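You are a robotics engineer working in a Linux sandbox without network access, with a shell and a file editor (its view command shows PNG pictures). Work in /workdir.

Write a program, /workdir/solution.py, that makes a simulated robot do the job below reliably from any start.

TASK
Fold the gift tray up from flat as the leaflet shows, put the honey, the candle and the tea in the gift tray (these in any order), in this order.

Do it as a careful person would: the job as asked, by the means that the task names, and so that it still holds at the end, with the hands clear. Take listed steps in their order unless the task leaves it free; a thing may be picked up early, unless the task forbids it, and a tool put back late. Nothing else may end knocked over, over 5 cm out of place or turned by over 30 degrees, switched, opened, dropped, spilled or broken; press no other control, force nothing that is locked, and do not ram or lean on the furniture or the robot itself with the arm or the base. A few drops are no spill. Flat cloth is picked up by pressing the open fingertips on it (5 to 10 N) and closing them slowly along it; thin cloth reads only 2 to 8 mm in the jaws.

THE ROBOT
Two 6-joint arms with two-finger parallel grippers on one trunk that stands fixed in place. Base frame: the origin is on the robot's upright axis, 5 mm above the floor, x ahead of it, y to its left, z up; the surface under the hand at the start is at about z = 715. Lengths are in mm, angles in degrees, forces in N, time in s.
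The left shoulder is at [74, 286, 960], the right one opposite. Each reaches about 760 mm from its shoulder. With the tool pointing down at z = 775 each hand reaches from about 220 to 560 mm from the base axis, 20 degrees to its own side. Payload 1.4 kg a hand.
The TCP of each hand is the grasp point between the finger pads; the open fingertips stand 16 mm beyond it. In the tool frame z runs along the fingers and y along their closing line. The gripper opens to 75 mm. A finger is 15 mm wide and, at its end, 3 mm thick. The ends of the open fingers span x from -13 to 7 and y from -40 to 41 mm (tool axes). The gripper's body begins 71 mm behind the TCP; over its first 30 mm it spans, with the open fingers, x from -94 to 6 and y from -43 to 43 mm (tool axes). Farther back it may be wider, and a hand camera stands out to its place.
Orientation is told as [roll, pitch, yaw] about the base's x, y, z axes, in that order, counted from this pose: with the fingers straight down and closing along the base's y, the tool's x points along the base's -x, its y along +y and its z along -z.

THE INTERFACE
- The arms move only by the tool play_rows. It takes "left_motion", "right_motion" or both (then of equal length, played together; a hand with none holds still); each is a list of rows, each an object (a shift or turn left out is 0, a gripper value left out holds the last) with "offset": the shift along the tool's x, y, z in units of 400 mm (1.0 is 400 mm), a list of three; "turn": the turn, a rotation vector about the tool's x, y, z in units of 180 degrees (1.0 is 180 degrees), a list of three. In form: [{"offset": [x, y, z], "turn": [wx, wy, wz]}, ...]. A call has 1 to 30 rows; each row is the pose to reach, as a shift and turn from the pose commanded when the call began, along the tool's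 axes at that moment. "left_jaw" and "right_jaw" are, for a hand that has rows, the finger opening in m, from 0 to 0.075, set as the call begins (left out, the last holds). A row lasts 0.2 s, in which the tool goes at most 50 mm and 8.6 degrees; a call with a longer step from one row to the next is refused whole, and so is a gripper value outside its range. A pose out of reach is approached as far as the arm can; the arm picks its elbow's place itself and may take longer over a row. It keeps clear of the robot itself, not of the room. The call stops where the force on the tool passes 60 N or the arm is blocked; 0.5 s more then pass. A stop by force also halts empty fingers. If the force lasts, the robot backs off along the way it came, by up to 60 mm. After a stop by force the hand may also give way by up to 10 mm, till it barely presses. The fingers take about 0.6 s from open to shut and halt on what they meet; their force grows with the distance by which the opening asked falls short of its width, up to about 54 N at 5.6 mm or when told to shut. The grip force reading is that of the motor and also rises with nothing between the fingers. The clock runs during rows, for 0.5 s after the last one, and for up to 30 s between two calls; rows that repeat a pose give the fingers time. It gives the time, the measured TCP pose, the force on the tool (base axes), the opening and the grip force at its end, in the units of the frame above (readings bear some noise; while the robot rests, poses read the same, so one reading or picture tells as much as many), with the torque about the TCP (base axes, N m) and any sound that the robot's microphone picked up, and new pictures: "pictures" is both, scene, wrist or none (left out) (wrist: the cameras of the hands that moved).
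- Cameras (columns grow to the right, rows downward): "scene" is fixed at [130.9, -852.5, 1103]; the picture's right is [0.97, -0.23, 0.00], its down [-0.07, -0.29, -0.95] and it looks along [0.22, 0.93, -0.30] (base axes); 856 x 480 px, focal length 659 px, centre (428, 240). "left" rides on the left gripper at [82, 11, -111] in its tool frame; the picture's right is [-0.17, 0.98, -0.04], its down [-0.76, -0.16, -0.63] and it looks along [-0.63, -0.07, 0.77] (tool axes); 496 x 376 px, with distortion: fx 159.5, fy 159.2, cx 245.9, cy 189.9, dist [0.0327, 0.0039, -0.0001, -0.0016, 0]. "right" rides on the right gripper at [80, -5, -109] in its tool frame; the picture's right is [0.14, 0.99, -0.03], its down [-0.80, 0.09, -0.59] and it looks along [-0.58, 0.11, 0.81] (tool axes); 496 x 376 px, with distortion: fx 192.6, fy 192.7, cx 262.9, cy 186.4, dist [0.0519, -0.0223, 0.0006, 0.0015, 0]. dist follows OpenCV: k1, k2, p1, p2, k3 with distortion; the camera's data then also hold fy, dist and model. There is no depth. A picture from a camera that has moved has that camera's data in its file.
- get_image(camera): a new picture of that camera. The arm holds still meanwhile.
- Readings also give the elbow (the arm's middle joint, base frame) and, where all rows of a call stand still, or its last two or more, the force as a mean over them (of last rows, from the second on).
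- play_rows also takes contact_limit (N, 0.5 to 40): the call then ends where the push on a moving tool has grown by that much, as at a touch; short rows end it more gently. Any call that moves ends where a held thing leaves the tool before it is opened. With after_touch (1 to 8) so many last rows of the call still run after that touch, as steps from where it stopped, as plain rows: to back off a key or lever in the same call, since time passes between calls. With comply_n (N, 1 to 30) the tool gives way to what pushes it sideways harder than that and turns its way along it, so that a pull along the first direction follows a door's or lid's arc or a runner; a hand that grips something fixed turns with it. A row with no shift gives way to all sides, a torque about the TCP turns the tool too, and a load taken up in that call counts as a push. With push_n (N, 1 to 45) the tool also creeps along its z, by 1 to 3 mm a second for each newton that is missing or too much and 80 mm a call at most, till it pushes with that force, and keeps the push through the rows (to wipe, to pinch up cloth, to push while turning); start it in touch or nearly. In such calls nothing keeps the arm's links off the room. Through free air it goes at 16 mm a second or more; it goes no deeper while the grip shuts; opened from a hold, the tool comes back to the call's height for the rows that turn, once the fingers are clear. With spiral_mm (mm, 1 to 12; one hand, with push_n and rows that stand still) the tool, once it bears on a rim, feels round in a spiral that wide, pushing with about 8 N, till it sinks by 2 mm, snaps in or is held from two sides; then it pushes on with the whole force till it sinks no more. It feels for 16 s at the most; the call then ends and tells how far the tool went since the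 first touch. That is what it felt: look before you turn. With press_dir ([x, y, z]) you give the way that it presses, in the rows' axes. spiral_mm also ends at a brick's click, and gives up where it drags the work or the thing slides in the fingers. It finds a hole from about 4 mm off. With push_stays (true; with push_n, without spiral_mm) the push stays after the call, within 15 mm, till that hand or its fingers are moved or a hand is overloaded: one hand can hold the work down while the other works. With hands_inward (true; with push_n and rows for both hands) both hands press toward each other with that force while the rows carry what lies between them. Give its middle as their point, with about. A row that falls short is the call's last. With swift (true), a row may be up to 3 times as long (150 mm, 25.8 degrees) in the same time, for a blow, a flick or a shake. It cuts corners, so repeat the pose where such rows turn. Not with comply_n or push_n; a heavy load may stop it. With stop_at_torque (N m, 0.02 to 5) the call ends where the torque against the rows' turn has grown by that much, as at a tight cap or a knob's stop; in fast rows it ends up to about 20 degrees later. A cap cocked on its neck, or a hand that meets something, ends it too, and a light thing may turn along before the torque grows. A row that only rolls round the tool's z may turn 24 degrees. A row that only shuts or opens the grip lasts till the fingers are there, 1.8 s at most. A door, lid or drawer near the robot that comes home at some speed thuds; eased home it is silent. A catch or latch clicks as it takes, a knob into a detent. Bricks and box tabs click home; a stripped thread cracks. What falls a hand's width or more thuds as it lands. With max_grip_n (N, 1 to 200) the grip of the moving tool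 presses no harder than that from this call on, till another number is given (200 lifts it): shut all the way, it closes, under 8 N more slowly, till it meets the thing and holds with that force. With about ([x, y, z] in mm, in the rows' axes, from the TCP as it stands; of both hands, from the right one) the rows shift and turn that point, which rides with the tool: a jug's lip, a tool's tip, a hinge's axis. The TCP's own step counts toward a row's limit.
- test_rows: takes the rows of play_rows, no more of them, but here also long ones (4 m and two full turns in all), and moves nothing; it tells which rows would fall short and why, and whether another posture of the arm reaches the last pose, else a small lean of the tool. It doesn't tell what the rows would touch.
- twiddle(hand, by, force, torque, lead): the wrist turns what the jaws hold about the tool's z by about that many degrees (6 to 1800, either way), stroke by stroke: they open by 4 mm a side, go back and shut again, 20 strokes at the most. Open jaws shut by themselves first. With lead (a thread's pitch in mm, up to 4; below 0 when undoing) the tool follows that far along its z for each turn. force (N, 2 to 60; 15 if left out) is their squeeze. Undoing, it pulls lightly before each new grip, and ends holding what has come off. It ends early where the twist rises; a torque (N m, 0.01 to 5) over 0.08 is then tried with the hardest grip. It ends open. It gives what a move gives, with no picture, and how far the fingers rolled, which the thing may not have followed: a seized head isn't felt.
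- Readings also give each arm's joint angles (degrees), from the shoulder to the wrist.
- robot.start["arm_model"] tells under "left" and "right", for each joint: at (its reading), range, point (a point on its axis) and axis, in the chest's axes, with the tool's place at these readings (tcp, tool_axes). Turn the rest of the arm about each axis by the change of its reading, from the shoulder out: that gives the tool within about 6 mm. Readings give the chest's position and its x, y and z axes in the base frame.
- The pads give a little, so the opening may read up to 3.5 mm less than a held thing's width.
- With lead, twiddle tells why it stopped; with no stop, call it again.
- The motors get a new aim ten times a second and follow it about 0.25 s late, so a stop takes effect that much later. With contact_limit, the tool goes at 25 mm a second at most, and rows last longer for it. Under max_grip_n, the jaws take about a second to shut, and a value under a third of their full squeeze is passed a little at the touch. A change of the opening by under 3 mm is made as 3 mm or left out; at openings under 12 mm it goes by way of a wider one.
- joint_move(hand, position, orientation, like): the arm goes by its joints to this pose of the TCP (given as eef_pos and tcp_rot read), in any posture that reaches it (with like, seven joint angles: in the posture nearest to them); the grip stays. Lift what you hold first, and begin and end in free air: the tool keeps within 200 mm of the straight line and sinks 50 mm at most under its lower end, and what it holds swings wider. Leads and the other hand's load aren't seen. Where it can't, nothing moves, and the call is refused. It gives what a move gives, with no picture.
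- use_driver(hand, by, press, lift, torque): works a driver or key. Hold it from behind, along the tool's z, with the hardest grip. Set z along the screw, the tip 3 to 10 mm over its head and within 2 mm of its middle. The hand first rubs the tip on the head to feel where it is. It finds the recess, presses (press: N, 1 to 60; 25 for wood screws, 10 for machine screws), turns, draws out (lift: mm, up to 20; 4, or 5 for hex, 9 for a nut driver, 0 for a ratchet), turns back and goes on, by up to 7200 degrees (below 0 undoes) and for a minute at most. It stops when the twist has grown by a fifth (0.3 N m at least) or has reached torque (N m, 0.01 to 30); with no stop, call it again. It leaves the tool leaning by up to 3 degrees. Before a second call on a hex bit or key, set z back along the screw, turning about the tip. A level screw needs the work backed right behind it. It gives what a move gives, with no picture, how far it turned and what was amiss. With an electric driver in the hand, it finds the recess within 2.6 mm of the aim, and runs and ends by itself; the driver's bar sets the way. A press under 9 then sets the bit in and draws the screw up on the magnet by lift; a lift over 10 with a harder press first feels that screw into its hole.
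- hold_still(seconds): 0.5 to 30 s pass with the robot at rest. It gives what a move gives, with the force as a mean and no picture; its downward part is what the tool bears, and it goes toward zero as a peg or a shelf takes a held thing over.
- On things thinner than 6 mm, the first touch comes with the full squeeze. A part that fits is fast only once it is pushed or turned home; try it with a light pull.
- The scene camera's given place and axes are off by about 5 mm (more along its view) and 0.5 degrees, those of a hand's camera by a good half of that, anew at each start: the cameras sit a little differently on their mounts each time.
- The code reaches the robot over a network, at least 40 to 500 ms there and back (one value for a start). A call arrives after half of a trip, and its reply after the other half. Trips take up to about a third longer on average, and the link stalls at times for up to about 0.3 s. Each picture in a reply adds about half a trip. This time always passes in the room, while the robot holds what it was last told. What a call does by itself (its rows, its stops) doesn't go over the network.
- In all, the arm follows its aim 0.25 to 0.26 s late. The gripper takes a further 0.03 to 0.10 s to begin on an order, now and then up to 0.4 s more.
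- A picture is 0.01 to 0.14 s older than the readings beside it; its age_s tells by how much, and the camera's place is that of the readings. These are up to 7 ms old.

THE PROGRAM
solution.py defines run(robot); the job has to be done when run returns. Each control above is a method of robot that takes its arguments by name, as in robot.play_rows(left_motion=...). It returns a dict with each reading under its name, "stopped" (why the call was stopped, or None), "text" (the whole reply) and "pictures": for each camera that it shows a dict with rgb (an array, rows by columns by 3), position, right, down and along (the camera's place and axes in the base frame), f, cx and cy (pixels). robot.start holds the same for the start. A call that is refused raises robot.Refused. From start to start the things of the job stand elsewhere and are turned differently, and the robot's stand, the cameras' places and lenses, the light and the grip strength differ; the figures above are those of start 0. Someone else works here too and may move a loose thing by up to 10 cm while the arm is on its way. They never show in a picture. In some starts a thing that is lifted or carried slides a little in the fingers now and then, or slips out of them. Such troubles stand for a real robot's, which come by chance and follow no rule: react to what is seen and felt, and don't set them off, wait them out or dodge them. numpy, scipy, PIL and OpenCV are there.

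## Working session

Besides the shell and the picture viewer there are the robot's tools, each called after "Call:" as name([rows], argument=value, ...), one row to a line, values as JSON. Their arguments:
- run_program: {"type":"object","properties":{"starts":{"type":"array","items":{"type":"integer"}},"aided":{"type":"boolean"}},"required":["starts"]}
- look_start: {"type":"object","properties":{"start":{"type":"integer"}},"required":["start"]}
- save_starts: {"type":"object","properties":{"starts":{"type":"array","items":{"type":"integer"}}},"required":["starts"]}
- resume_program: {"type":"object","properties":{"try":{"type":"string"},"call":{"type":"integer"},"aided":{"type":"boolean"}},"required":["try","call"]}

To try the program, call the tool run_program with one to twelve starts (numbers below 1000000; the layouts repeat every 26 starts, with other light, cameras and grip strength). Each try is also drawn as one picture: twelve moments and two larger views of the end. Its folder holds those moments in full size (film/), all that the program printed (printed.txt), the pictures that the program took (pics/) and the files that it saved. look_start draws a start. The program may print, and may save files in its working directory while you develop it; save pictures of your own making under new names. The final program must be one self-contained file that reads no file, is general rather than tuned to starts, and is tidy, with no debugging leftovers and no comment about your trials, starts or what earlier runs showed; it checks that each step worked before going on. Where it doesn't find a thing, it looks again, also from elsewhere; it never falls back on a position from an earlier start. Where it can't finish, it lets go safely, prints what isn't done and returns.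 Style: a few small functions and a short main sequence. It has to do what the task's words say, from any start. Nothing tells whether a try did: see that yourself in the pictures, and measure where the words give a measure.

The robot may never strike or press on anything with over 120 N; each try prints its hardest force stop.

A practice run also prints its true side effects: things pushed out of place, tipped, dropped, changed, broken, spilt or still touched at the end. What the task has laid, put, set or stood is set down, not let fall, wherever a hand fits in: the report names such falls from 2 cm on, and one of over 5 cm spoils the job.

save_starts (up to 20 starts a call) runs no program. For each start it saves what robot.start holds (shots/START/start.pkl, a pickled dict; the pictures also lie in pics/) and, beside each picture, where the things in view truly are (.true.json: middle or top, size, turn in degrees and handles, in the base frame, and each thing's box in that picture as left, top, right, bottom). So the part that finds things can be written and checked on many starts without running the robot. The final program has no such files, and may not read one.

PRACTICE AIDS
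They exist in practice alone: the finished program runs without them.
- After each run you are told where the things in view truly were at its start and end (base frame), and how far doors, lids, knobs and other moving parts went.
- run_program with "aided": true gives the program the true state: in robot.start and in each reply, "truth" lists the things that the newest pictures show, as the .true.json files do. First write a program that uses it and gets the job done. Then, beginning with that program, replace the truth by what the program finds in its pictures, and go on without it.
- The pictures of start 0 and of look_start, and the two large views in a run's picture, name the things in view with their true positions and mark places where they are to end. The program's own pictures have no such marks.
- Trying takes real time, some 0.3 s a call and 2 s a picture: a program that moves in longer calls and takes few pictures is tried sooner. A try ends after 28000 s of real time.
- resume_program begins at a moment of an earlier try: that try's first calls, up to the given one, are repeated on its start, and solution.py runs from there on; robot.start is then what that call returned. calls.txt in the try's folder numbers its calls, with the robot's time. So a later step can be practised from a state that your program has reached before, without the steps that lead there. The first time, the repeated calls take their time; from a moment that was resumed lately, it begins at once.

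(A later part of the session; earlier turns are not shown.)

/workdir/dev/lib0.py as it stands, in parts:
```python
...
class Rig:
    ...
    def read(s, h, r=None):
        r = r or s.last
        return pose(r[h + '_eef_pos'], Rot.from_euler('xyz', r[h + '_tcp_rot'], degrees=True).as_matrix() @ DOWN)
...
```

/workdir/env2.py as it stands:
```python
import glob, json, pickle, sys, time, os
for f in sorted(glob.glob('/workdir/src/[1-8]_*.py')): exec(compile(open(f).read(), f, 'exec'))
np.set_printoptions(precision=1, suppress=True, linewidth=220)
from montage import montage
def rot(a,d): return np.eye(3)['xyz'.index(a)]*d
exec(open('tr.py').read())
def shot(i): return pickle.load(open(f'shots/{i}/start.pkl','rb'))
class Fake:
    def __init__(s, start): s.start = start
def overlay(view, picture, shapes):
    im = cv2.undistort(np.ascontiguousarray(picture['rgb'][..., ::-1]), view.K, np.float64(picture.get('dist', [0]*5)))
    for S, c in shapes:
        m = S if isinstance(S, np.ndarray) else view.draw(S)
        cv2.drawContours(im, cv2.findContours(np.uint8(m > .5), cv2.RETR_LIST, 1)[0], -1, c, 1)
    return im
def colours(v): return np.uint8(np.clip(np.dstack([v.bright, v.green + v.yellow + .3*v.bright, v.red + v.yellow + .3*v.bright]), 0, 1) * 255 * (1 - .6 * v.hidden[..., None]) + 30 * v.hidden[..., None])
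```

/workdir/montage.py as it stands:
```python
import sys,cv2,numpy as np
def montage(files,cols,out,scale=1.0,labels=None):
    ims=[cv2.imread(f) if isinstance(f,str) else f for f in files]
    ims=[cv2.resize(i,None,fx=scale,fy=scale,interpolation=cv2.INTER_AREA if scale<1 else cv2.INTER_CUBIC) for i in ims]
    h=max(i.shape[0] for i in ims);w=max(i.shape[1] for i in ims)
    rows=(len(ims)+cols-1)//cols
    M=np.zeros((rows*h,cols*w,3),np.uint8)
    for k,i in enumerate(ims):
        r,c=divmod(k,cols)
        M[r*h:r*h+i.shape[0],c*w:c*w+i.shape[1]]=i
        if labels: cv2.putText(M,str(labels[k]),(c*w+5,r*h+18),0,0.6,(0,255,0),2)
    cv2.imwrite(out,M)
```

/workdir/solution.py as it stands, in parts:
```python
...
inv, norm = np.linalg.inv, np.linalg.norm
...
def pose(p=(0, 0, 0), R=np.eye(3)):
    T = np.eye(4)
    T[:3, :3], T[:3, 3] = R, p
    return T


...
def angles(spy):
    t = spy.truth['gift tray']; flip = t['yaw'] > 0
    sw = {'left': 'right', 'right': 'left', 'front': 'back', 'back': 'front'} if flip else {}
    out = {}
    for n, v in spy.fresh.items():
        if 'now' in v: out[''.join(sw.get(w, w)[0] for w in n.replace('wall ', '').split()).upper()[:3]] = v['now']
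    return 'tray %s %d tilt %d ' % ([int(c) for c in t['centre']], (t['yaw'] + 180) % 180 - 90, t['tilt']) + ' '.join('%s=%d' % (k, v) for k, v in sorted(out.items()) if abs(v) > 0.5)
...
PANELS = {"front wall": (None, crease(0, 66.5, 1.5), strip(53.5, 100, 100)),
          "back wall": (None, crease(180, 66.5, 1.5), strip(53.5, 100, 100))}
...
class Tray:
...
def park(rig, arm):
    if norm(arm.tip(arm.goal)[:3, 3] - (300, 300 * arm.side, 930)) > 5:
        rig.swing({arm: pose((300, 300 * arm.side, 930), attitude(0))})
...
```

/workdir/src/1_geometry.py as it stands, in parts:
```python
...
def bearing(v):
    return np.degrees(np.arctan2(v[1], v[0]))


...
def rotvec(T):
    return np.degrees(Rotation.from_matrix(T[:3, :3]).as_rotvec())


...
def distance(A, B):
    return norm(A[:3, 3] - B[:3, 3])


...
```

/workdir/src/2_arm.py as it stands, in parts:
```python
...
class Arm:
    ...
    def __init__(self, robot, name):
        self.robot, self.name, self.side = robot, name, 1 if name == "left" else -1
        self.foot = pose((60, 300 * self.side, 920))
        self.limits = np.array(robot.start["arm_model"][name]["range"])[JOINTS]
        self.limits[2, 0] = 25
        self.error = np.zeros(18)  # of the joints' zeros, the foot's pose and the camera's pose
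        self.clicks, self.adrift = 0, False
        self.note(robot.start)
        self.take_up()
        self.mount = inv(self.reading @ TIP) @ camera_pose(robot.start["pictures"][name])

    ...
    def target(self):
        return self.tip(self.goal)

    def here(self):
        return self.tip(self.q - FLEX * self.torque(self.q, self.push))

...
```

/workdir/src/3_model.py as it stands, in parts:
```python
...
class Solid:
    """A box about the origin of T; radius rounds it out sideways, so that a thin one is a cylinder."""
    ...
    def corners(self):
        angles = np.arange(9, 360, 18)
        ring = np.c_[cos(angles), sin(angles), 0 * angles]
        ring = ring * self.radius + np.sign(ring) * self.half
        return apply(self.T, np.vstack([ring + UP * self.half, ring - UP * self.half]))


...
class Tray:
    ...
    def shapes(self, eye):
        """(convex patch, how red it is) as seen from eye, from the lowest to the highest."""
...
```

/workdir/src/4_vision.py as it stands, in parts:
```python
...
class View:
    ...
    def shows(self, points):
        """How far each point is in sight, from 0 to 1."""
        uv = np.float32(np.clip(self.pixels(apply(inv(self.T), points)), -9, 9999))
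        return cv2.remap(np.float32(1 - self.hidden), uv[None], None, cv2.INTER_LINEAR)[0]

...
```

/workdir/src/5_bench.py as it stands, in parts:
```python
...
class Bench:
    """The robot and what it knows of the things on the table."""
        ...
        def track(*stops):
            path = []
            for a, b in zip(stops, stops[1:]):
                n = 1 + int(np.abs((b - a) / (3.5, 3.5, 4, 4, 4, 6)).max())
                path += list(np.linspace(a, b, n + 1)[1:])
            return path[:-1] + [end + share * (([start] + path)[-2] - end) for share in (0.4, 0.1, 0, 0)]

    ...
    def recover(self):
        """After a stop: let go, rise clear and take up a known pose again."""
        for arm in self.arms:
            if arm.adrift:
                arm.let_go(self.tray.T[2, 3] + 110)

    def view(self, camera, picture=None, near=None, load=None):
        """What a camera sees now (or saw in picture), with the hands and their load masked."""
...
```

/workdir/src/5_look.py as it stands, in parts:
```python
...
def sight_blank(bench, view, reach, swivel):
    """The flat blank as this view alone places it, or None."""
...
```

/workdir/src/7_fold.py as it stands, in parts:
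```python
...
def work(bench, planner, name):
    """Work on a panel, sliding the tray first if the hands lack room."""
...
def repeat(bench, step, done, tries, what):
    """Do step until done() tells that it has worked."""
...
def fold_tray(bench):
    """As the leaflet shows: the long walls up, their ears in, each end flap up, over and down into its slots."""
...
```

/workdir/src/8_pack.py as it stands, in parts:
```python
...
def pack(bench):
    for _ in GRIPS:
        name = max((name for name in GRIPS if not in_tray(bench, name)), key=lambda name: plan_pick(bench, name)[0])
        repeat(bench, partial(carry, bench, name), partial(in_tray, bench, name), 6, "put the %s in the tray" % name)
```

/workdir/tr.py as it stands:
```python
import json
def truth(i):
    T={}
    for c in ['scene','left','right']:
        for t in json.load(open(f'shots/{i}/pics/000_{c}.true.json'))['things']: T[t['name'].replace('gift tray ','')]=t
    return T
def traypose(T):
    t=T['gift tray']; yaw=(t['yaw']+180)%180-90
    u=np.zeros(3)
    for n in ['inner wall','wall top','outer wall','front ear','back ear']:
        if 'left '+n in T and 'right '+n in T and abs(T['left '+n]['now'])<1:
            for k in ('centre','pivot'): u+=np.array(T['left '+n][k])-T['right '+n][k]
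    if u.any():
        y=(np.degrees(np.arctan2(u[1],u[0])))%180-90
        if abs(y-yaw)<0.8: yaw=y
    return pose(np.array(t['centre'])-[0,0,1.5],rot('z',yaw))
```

```bash
cd /workdir && cat > src/9_main.py <<'E'
# ---------------------------------------------------------------- the job

def withdraw(bench):
    """Take both hands clear of the work."""
    for arm in sorted(bench.arms, key=lambda arm: arm.push.any()) * 2:
        with suppress(Setback, bench.robot.Refused):
            bench.recover()
            bench.park(arm)


def run(robot):
    bench = Bench(robot)
    try:
        repeat(bench, partial(survey, bench), lambda: bench.brink is not None, 3, "find the tray and the three items")
        fold_tray(bench)
        pack(bench)
        print("Done: the tray is folded and the honey, the candle and the tea stand in it.")
    except GivenUp as step:
        print("Not done: could not %s; the steps after it are left undone." % step)
    withdraw(bench)
E
sed -i 's/self.clicks, self.adrift = 0, False/self.clicks, self.adrift = 0, True/' src/2_arm.py
cat > src/state.py <<'E'

import pickle, traceback, time, copy
np.set_printoptions(precision=1, suppress=True, linewidth=220)
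def freeze(b):
    return copy.deepcopy(dict(arms=[{k: v for k, v in vars(a).items() if k not in ('robot', 'reply')} for a in b.arms], tray=vars(b.tray), things={n: vars(t) for n, t in b.things.items()},
                rest={k: v for k, v in vars(b).items() if k not in ('robot', 'arms', 'tray', 'things')}))
def build(c, d):
    o = c.__new__(c); vars(o).update(copy.deepcopy(d)); return o
def thaw(robot, d):
    b = build(Bench, d['rest']); b.robot = robot; b.arms = [build(Arm, a) for a in d['arms']]; b.tray = build(Tray, d['tray']); b.things = {n: build(Solid, t) for n, t in d['things'].items()}
    for a in b.arms: a.robot = robot
    return b
def true_tray(T):
    t = T['gift tray']; flip = t['yaw'] > 0
    sw = {'left': 'right', 'right': 'left', 'front': 'back', 'back': 'front'} if flip else {}
    sw.update(outer='outer wall', top='wall top', inner='inner wall')
    return Tray(pose(np.array(t['centre']) - [0, 0, 1.5], (0, 0, (t['yaw'] + 180) % 180 - 90)), {n: T.get(' '.join(sw.get(w, w) for w in n.split()), {'now': 0})['now'] for n in PANELS}, 1 - 2 * flip)
def true_item(T, n):
    t = T[n]; h = np.array(t['size']) / 2; F = pose(t['centre'], (0, 0, t['yaw']))
    return Solid(F, h) if n == 'tea' else Solid(F, (0, 0, h[2]), h[0])
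def short(n): return ''.join(w[0] for w in n.split()).upper()
def P(T): return '(%d,%d,%d)' % (T[0, 3], T[1, 3], round(bearing(T[:3, 0])))
def tray_report(tray, T):
    t = true_tray(T); D = inv(t.T) @ tray.T
    return '%s d%s %.1f tilt%d ' % (P(t.T), D[:3, 3], bearing(D[:3, 0]), T['gift tray']['tilt']) + ' '.join('%s=%d%+d' % (short(n), a, round(tray.angles[n] - a)) for n, a in t.angles.items() if abs(a) > 1 or abs(tray.angles[n]) > 1)
def item_report(s, T, n):
    if n not in T: return n + ' ?'
    t = true_item(T, n)
    return '%s %s d%s size%s r%.1f yaw%d tilt%d' % (n, P(t.T), (s.T - t.T)[:3, 3], 2 * (s.half - t.half), s.radius - t.radius, (bearing(s.T[:3, 0]) - bearing(t.T[:3, 0]) + 90) % 180 - 90 if n == 'tea' else 0, T[n]['tilt'])
E
cat > src/debug.py <<'E'

LOG = open('log.txt', 'w'); OUT = print
def print(*a, **k): OUT(*a, **k, file=LOG, flush=True)
class Spy:
    def __init__(s, robot):
        s.robot = robot; s.start = robot.start; s.Refused = robot.Refused; s.n = 0; s.truth = {}; s.note(robot.start)
    def note(s, r):
        s.truth.update({t['name'].replace('gift tray ', ''): t for t in r.get('truth') or []}); s.last = r; s.time = r.get('time', getattr(s, 'time', 0))
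        for line in r.get('text', '').split('\n'):
            if not line.startswith(('time', 'left_', 'right_', 'chest', 'taken', 'left joints', 'right joints')): print('#%d TEXT' % s.n, line)
    def __getattr__(s, name):
        def call(**kw):
            s.n += 1; r = getattr(s.robot, name)(**kw); s.note(r); return r
        return call
def wrap(name, after=None, before=None, owner=None):
    f = getattr(owner, name) if owner else globals()[name]
    def g(*a, **k):
        x = before(*a, **k) if before else None; r = None
        try:
            r = f(*a, **k); return r
        finally:
            if after: after(r, x, *a, **k)
    setattr(owner, name, g) if owner else globals().__setitem__(name, g)
RECORD = []
def on_view(r, x, b, camera, picture=None, near=None, load=None):
    p = b.robot.last['pictures'][camera]; cv2.imwrite('v%04d.png' % b.robot.n, np.ascontiguousarray(p['rgb'][..., ::-1]))
    RECORD.append(dict(n=b.robot.n, camera=camera, picture={k: v for k, v in p.items() if k != 'rgb'}, state=freeze(b), truth=dict(b.robot.truth), load=load and vars(load), by=[f.name for f in traceback.extract_stack()[-6:] if f.name not in ('g', 'on_view')]))
def on_track(r, x, b, arm, worked=None, load=None):
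    T = b.robot.truth; RECORD[-1]['worked'] = worked
    if not T: return print('#%d track' % b.robot.n, P(b.tray.T), ' '.join('%s=%d' % (short(n), a) for n, a in b.tray.angles.items() if a))
    print('#%d track' % b.robot.n, tray_report(b.tray, T)); t = true_tray(T)
    if HELP and (distance(t.T, b.tray.T) > 7 or max(abs(t.angles[n] - b.tray.angles[n]) for n in PANELS if 'top' not in n and 'inner' not in n) > 12): print('#%d BAD' % b.robot.n); b.tray = t
def on_survey(r, x, b):
    T = b.robot.truth
    for a in b.arms: print('error', a.error)
    if T:
        print('#%d survey' % b.robot.n, tray_report(b.tray, T), b.tray.facing * true_tray(T).facing)
        for n in GRIPS:
            if n in b.things: print('  ', item_report(b.things[n], T, n))
def on_refit(r, x, b, arm, name, view=None):
    RECORD[-1]['item'] = name; print('#%d refit' % b.robot.n, r, item_report(b.things[name], b.robot.truth, name))
def on_perform(b, plan, worked=None):
    print('#%d t%d PLAN' % (b.robot.n, b.robot.time), ' + '.join('%.1f %s %s %s' % (c, a.name[0], s.func.__name__, [x for x in s.args if np.size(x) < 4]) for c, a, s in plan))
def on_play(r, x, arm, track, jaw=None, grip=None):
    W = inv(BENCH[0].tray.T); p, g = (W @ arm.here())[:3, 3], (W @ arm.target())[:3, 3]; T = arm.robot.truth
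    print('   .%d' % arm.robot.n, arm.name[0], p.round().astype(int), 'err', (p - g).round().astype(int), 'F', (W[:3, :3] @ arm.reply[arm.name + '_force']).round().astype(int), 'w', arm.width, 'g', arm.reply[arm.name + '_gripper_force'],
          P(true_tray(T).T) + ' ' + ' '.join('%s=%d' % (short(n), a) for n, a in true_tray(T).angles.items() if abs(a) > 1) if 'gift tray' in T else '')
def on_step(b, *a):
    pickle.dump((freeze(b), b.robot.n, b.robot.truth), open('s%d.pkl' % b.robot.n, 'wb')); print('#%d t%d STEP' % (b.robot.n, b.robot.time), a[-1])
wrap('view', on_view, owner=Bench); wrap('track', on_track); wrap('survey', on_survey); wrap('refit', on_refit); wrap('perform', before=on_perform); wrap('play', on_play, owner=Arm)
wrap('work', before=on_step); wrap('carry', before=on_step)
wrap('calibrate', lambda r, x, b, s: print('cal %d rms %.2f' % (len(s), r)))
BENCH = []; wrap('__init__', lambda r, x, b, robot: BENCH.append(b), owner=Bench)
main = run
def run(robot):
    spy = Spy(robot); t0 = time.process_time()
    try:
        if RESUME:
            d, spy.n, truth = pickle.load(open('/workdir/runs/%s.pkl' % RESUME, 'rb')); spy.truth = {**truth, **spy.truth}
            def init(b, robot):
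                vars(b).update(vars(thaw(robot, d))); BENCH.append(b)
                for a in b.arms: a.note(robot.start)
            Bench.__init__ = init
        main(spy)
    except Exception:
        print(traceback.format_exc())
    pickle.dump(RECORD, open('record.pkl', 'wb')); print('END calls', spy.n, 'time', spy.time, 'cpu %d' % (time.process_time() - t0))
    OUT(''.join([l[:150].rstrip() + '\n' for l in open('log.txt') if l.startswith(('Trying', 'Done', 'Not done', 'END')) or 'BAD' in l or 'Error' in l][-8:]))
E
cat > mk.sh <<'E'
# usage: mk.sh [HELP(0/1)] [RESUME] ; mk.sh final
cd /workdir
cat src/[1-9]_*.py > solution.py
[ "$1" = final ] && exit
printf '\n\nHELP = %s; RESUME = "%s"\n' "${1:-0}" "$2" >> solution.py
cat src/state.py src/debug.py >> solution.py
python3 -c "import solution"
E
echo "exec(open('/workdir/src/state.py').read())" >> env2.py; sh mk.sh 1; wc -l solution.py
```

```text
1433 solution.py
```

Call:
run_program(starts=[4], aided=true)

```text
start 4: the program ran to its end; ended at 134 s after 66 calls; force stops 0; side effects: none; picture: runs/033_start4/film.png
truly, at the start (base frame, mm): gift tray middle [386.0, 106.0, 720.0], turned -104.0 degrees; honey middle [508.0, 396.0, 747.0], turned -128.0 degrees; gift tray inside top [390.0, 105.0, 721.0], turned -104.0 degrees; candle middle [419.0, -276.0, 755.0], turned 114.0 degrees; tea middle [304.0, -288.0, 757.0], turned -163.0 degrees; gift tray right inner wall middle [342.0, -78.0, 720.0], turned to 0.0 degrees (shut 90.0, open 0.0); gift tray left front ear middle [327.0, 253.0, 720.0], turned to 0.0 degrees (shut 90.0, open 0.0); gift tray right wall top middle [348.0, -50.0, 720.0], turned to 0.0 degrees (shut 90.0, open 0.0); gift tray right outer wall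 middle [355.0, -21.0, 720.0], turned to 0.0 degrees (shut 90.0, open 0.0); gift tray left outer wall middle [416.0, 232.0, 720.0], turned to 0.0 degrees (shut 90.0, open 0.0); gift tray front wall middle [295.0, 127.0, 720.0], turned to 0.0 degrees (shut 90.0, open 0.0); gift tray left wall top middle [423.0, 261.0, 720.0], turned to 0.0 degrees (shut 90.0, open 0.0); gift tray right front ear middle [266.0, 1.0, 720.0], turned to 0.0 degrees (shut 90.0, open 0.0); gift tray left inner wall middle [430.0, 290.0, 720.0], turned to 0.0 degrees (shut 90.0, open 0.0); gift tray right back ear middle [445.0, -42.0, 720.0], turned to 0.0 degrees (shut 90.0, open 0.0); gift tray left back ear middle [505.0, 210.0, 720.0], turned to 0.0 degrees (shut 90.0, open 0.0)
truly, at the end (base frame, mm): gift tray middle [383.0, 71.0, 720.0], turned -102.0 degrees; honey middle [508.0, 396.0, 747.0], turned -128.0 degrees; gift tray inside top [387.0, 70.0, 721.0], turned -102.0 degrees; candle middle [419.0, -276.0, 755.0], turned 114.0 degrees; tea middle [304.0, -288.0, 757.0], turned -163.0 degrees; gift tray front wall middle [294.0, 91.0, 729.0], turned to 20.0 degrees (shut 90.0, open 0.0); gift tray back wall middle [474.0, 51.0, 720.0], turned to 0.0 degrees (shut 90.0, open 0.0); gift tray left outer wall middle [411.0, 198.0, 720.0], turned to 0.0 degrees (shut 90.0, open 0.0); gift tray right outer wall middle [355.0, -56.0, 720.0], turned to 0.0 degrees (shut 90.0, open 0.0); gift tray left front ear middle [323.0, 217.0, 729.0], turned to 0.0 degrees (shut 90.0, open 0.0); gift tray right front ear middle [267.0, -36.0, 729.0], turned to 0.1 degrees (shut 90.0, open 0.0); gift tray left wall top middle [417.0, 227.0, 720.0], turned to -0.0 degrees (shut 90.0, open 0.0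); gift tray left back ear middle [500.0, 178.0, 720.0], turned to 0.0 degrees (shut 90.0, open 0.0); gift tray right wall top middle [349.0, -85.0, 720.0], turned to 0.0 degrees (shut 90.0, open 0.0); gift tray right back ear middle [445.0, -75.0, 720.0], turned to 0.0 degrees (shut 90.0, open 0.0); gift tray left inner wall middle [424.0, 256.0, 720.0], turned to -0.0 degrees (shut 90.0, open 0.0)
truly, parts that move: gift tray right inner wall turns from 90 (shut) to 0 (open) degrees: 0 at the start, 0 to 0 on the way, 0 at the end; gift tray left front ear turns from 90 (shut) to 0 (open) degrees: 0 at the start, 0 to 0 on the way, 0 at the end; gift tray right wall top turns from 90 (shut) to 0 (open) degrees: 0 at the start, 0 to 0 on the way, 0 at the end; gift tray right outer wall turns from 90 (shut) to 0 (open) degrees: 0 at the start, 0 to 0 on the way, 0 at the end; gift tray left outer wall turns from 90 (shut) to 0 (open) degrees: 0 at the start, 0 to 0 on the way, 0 at the end; gift tray front wall turns from 90 (shut) to 0 (open) degrees: 0 at the start, 0 to 45.8 on the way, 20 at the end; gift tray left wall top turns from 90 (shut) to 0 (open) degrees: 0 at the start, 0 to 0 on the way, -0 at the end; gift tray right front ear turns from 90 (shut) to 0 (open) degrees: 0 at the start, 0 to 0.1 on the way, 0.1 at the end
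#42 BAD
#54 BAD
TypeError: can't multiply sequence by non-int of type 'numpy.bool'
END calls 66 time 133.2 cpu 17
```

```bash
cd /workdir; cut -c1-170 runs/033_start4/log.txt | head -90
```

```text
   .1 l [-52 217 190] err [0 0 0] F [ 1  0 -1] w 75.0 g 0.0 (386,106,-14) 
   .2 l [-52 217 190] err [0 0 0] F [0 0 0] w 75.0 g 0.1 (386,106,-14) 
   .4 r [-63 -86 190] err [0 0 0] F [0 0 0] w 75.0 g 0.0 (386,106,-14) 
   .5 r [-63 -86 190] err [0 0 0] F [ 0 -1  0] w 75.0 g 0.0 (386,106,-14) 
   .9 r [  39 -456  214] err [ 0 -2 -2] F [2 1 1] w 0.0 g 33.9 (386,106,-14) 
   .10 l [-42 144 189] err [-3  0 -1] F [-4 -1  0] w 0.0 g 34.9 (386,106,-14) 
cal 1 rms 0.09
   .12 l [-79 217 149] err [-1  0 -1] F [0 0 2] w 0.0 g 35.4 (386,106,-14) 
cal 2 rms 0.23
   .14 l [ 12 115 113] err [-2 -1 -2] F [0 1 1] w 0.0 g 35.1 (386,106,-14) 
cal 3 rms 0.27
   .16 l [-63 129 115] err [-1  0  0] F [-2  0  0] w 0.0 g 35.5 (386,106,-14) 
cal 4 rms 0.40
   .18 l [-70 103 114] err [ 0  0 -1] F [-2 -1  1] w 0.0 g 35.2 (386,106,-14) 
cal 5 rms 0.46
   .20 l [ 15  56 112] err [-2  1 -3] F [ 3  0 -1] w 0.0 g 35.2 (386,106,-14) 
   .22 l [  3  63 109] err [-2  0 -1] F [-4  1  0] w 0.0 g 35.0 (386,106,-14) 
cal 6 rms 0.48
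cal 6 rms 0.48
   .24 l [-152  208  208] err [-3 -1 -1] F [3 0 0] w 0.0 g 35.1 (386,106,-14) 
   .25 r [  32 -147  189] err [-2 -1 -1] F [-4 -4 -2] w 0.0 g 33.8 (386,106,-14) 
cal 7 rms 0.44
   .27 r [  37 -228  149] err [-1  0 -1] F [3 3 0] w 0.0 g 33.9 (386,106,-14) 
cal 8 rms 0.46
   .29 r [ 66 -97 114] err [-1  0 -1] F [-2 -2  0] w 0.0 g 34.1 (386,106,-14) 
cal 9 rms 0.45
   .31 r [   5 -144  113] err [-1 -1 -2] F [-3 -4 -1] w 0.0 g 34.3 (386,106,-14) 
cal 10 rms 0.44
   .33 r [  -6 -134  113] err [-1 -1 -2] F [2 4 0] w 0.0 g 34.2 (386,106,-14) 
cal 11 rms 0.48
   .35 r [ 40 -43 112] err [-1 -2 -3] F [ 1  3 -1] w 0.0 g 33.9 (386,106,-14) 
   .37 r [ 20 -76 108] err [-1 -2 -2] F [-3 -4  1] w 0.0 g 33.6 (386,106,-14) 
cal 12 rms 0.62
cal 12 rms 0.62
error [ 0.8 -0.9 -0.1 -0.8  0.6  1.8 -0.2 -0.7 -1.9  0.4  0.  -0.1  1.7  1.   2.2  0.2 -0.1 -0.2]
error [-1.   0.1  0.6  0.6 -0.9 -0.9  0.2  0.7  1.9 -0.1 -0.5 -0.1 -2.2  1.1  3.9  0.1 -0.2 -0. ]
#39 survey (386,106,-14) d[-0.3 -4.5 -2.5] -0.1 tilt0  1
   honey (508,396,-128) d[ 5.  -4.2 -3. ] size[ 0.   0.  -0.9] r-1.3 yaw0 tilt0
   candle (419,-276,114) d[-4.6 -2.7 -3.4] size[ 0.   0.  -1.7] r-0.7 yaw0 tilt0
   tea (304,-288,-163) d[-3.5 -4.3  0.1] size[-0.9 -9.   4.2] r0.0 yaw3 tilt0
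#39 t74 PLAN 1.0 l drag_stroke [(0, 0), -90, 0]
   .40 r [  15 -457  214] err [-2 -1  0] F [3 0 1] w 0.0 g 34.4 (386,106,-14) 
   .41 l [ 0 -1 92] err [ 0 -1 -1] F [-3  1  0] w 75.0 g 0.0 (386,106,-14) 
#42 track (386,106,-14) d[ 1.6 -6.6 -2.9] -0.3 tilt0 
#42 BAD
   .43 l [-3  1  8] err [-3  1 -2] F [1 0 1] w 75.0 g 0.0 (386,106,-14) 
   .44 l [-3  1  8] err [-2  1 -2] F [-3  1  2] w 75.0 g 0.1 (386,106,-14) 
   .45 l [0 1 9] err [ 0  1 -1] F [-3  1  2] w 75.0 g 0.1 (386,106,-14) 
   .46 l [1 1 0] err [ 1  1 -1] F [0 0 1] w 75.0 g 0.1 (386,106,-14) 
   .47 l [ 2 -1  2] err [ 3 -1  1] F [ 2 -2 16] w 74.8 g 0.0 (386,106,-14) 
   .48 l [  7 -36   3] err [-7 27  5] F [-1  5 14] w 75.0 g 0.1 (386,82,-12) 
   .49 l [ 12 -57   3] err [-2  6  2] F [ 1  0 -2] w 75.0 g 0.0 (386,71,-12) 
   .50 l [ 17 -60  92] err [3 3 2] F [ 0  0 -1] w 75.0 g 0.1 (386,71,-12) 
   .51 l [ 12  31 123] err [-3  1 -2] F [ 3  0 -1] w 0.0 g 39.3 (386,71,-12) 
#52 track (386,71,-12) d[-0.9 -3.3 -1.9] -0.9 tilt0 
#52 t105 STEP front wall
#52 t105 PLAN 1.0 l wall_stroke ['front wall', 0, 90, 0, 32]
   .53 l [-90   1  79] err [-2  1 -2] F [ 3 -1 -1] w 74.5 g 0.1 (386,71,-12) 
#54 track (386,71,-12) d[-1.2 -8.  -1.2] -1.2 tilt0 
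#54 BAD
   .55 l [-90   3   7] err [-2  3 -1] F [0 0 2] w 74.5 g 0.0 (386,71,-12) 
   .56 l [-89   0   9] err [-1  0  0] F [-2  2  1] w 74.5 g 0.0 (386,71,-12) 
   .57 l [-91   1   0] err [-3  1  1] F [0 2 9] w 74.5 g 0.2 (386,71,-12) 
   .58 l [-91   1   1] err [-3  1  1] F [ 3  2 42] w 74.5 g 0.0 (386,71,-12) 
   .59 l [-90   3   1] err [-6  3  2] F [-8  3 46] w 66.9 g 0.1 (382,71,-13) 
   .60 l [-90   2   1] err [-5  2  2] F [-4  3 43] w 64.7 g 14.1 (382,71,-13) 
   .61 l [-83   3  23] err [-4  3  4] F [ 3 -4 29] w 59.9 g 11.8 (382,71,-13) FW=45
   .62 l [-94   1   4] err [-6  1  3] F [-2  1 20] w 74.5 g 0.1 (381,71,-13) FW=20
   .63 l [-83  -4   6] err [ 5 -4  5] F [-1  1  0] w 74.8 g 0.0 (382,71,-13) FW=20
   .64 l [-89  -1  82] err [-1 -1  1] F [-1  0 -2] w 74.8 g 0.1 (383,71,-12) FW=20
   .65 l [-19   0 124] err [-1  0 -1] F [-3  1  0] w 0.0 g 36.0 (383,71,-12) FW=20
#66 track (383,71,-12) d[-0.8 -3.6 -3.2] -1.0 tilt0 FW=20-3 RFE=0+3
#66 t133 STEP front wall
Traceback (most recent call last):
  File "solution.py", line 1429, in run
    main(spy)
    ~~~~^^^^^
  File "solution.py", line 1328, in run
    fold_tray(bench)
    ~~~~~~~~~^^^^^^^
  File "solution.py", line 1198, in fold_tray
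    fold(bench, plan_wall, wall, 80, 10)
    ~~~~^^^^^^^^^^^^^^^^^^^^^^^^^^^^^^^^
  File "solution.py", line 1180, in fold
    repeat(bench, partial(work, bench, planner, name), lambda: bench.tray.angles[name] >= least, tries, "fold the " + name)
    ~~~~~~^^^^^^^^^^^^^^^^^^^^^^^^^^^^^^^^^^^^^^^^^^^^^^^^^^^^^^^^^^^^^^^^^^^^^^^^^^^^^^^^^^^^^^^^^^^^^^^^^^^^^^^^^^^^^^^^^
  File "solution.py", line 1172, in repeat
    step()
    ~~~~^^
  File "solution.py", line 1385, in g
```

```bash
cd /workdir && cat >> env2.py <<'E'
class Replay:
    def __init__(s, picture): s.picture = picture; s.Refused = Setback
    def get_image(s, camera): return {'pictures': {camera: s.picture}}
def rundir(run): return glob.glob('/workdir/runs/%s*' % run)[0]
def records(run):
    d = rundir(run); R = pickle.load(open(d + '/record.pkl', 'rb'))
    for r in R: r['dir'] = d
    return {r['n']: r for r in R}
def revive(r):
    p = dict(r['picture'], rgb=cv2.imread(r['dir'] + '/v%04d.png' % r['n'])[..., ::-1].copy())
    b = thaw(Replay(p), r['state']); return b, b.arms[r['camera'] == 'right'], p
def drawn(b, v, p, extra=()):
    return overlay(v, p, [(v.hidden, (255, 0, 0)), (b.tray.shapes(v.T[:3, 3]), (0, 255, 0))] + [([(t.corners(), 1)], (0, 255, 255)) for t in b.things.values()] + list(extra))
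E
cat > d1.py <<'E'
exec(open('env2.py').read())
R=records('033'); ims=[]
for n in (19,21,36,42,54,66):
    b,a,p=revive(R[n]); v=b.view(a.name)
    if n>40: track(b,a,R[n]['worked'])
    t=sight_blank(b,v,30,0) if n<60 else None
    print(n,v.shows(b.tray.rim()).mean(), t and ((inv(b.tray.T)@t.T)[:3,3],rotvec(inv(b.tray.T)@t.T)), a.q)
    ims.append(drawn(b,v,p))
montage(ims,3,'m1.png',1.2)
E
python3 d1.py
```

```text
19 0.55920136 (array([ 3.2,  1.4, -0.7]), array([-0.8, -0.8,  0.1])) [ 18.8  27.9 101.8  65.7  81.9 -73.8]
21 0.40047845 None [ 30.6  12.  130.7   7.7  95.4 -62.5]
36 0.32766625 None [ 56.   38.8  88.5  24.5 108.3 -38.5]
42 0.3054443 None [ 36.6  34.4  95.3  50.9  88.9 -68.5]
54 0.34160778 None [ 33.7  16.4 126.6  36.   90.2 109.8]
66 0.95745534 None [32.6 37.7 81.8 61.6 88.9 19.7]
```

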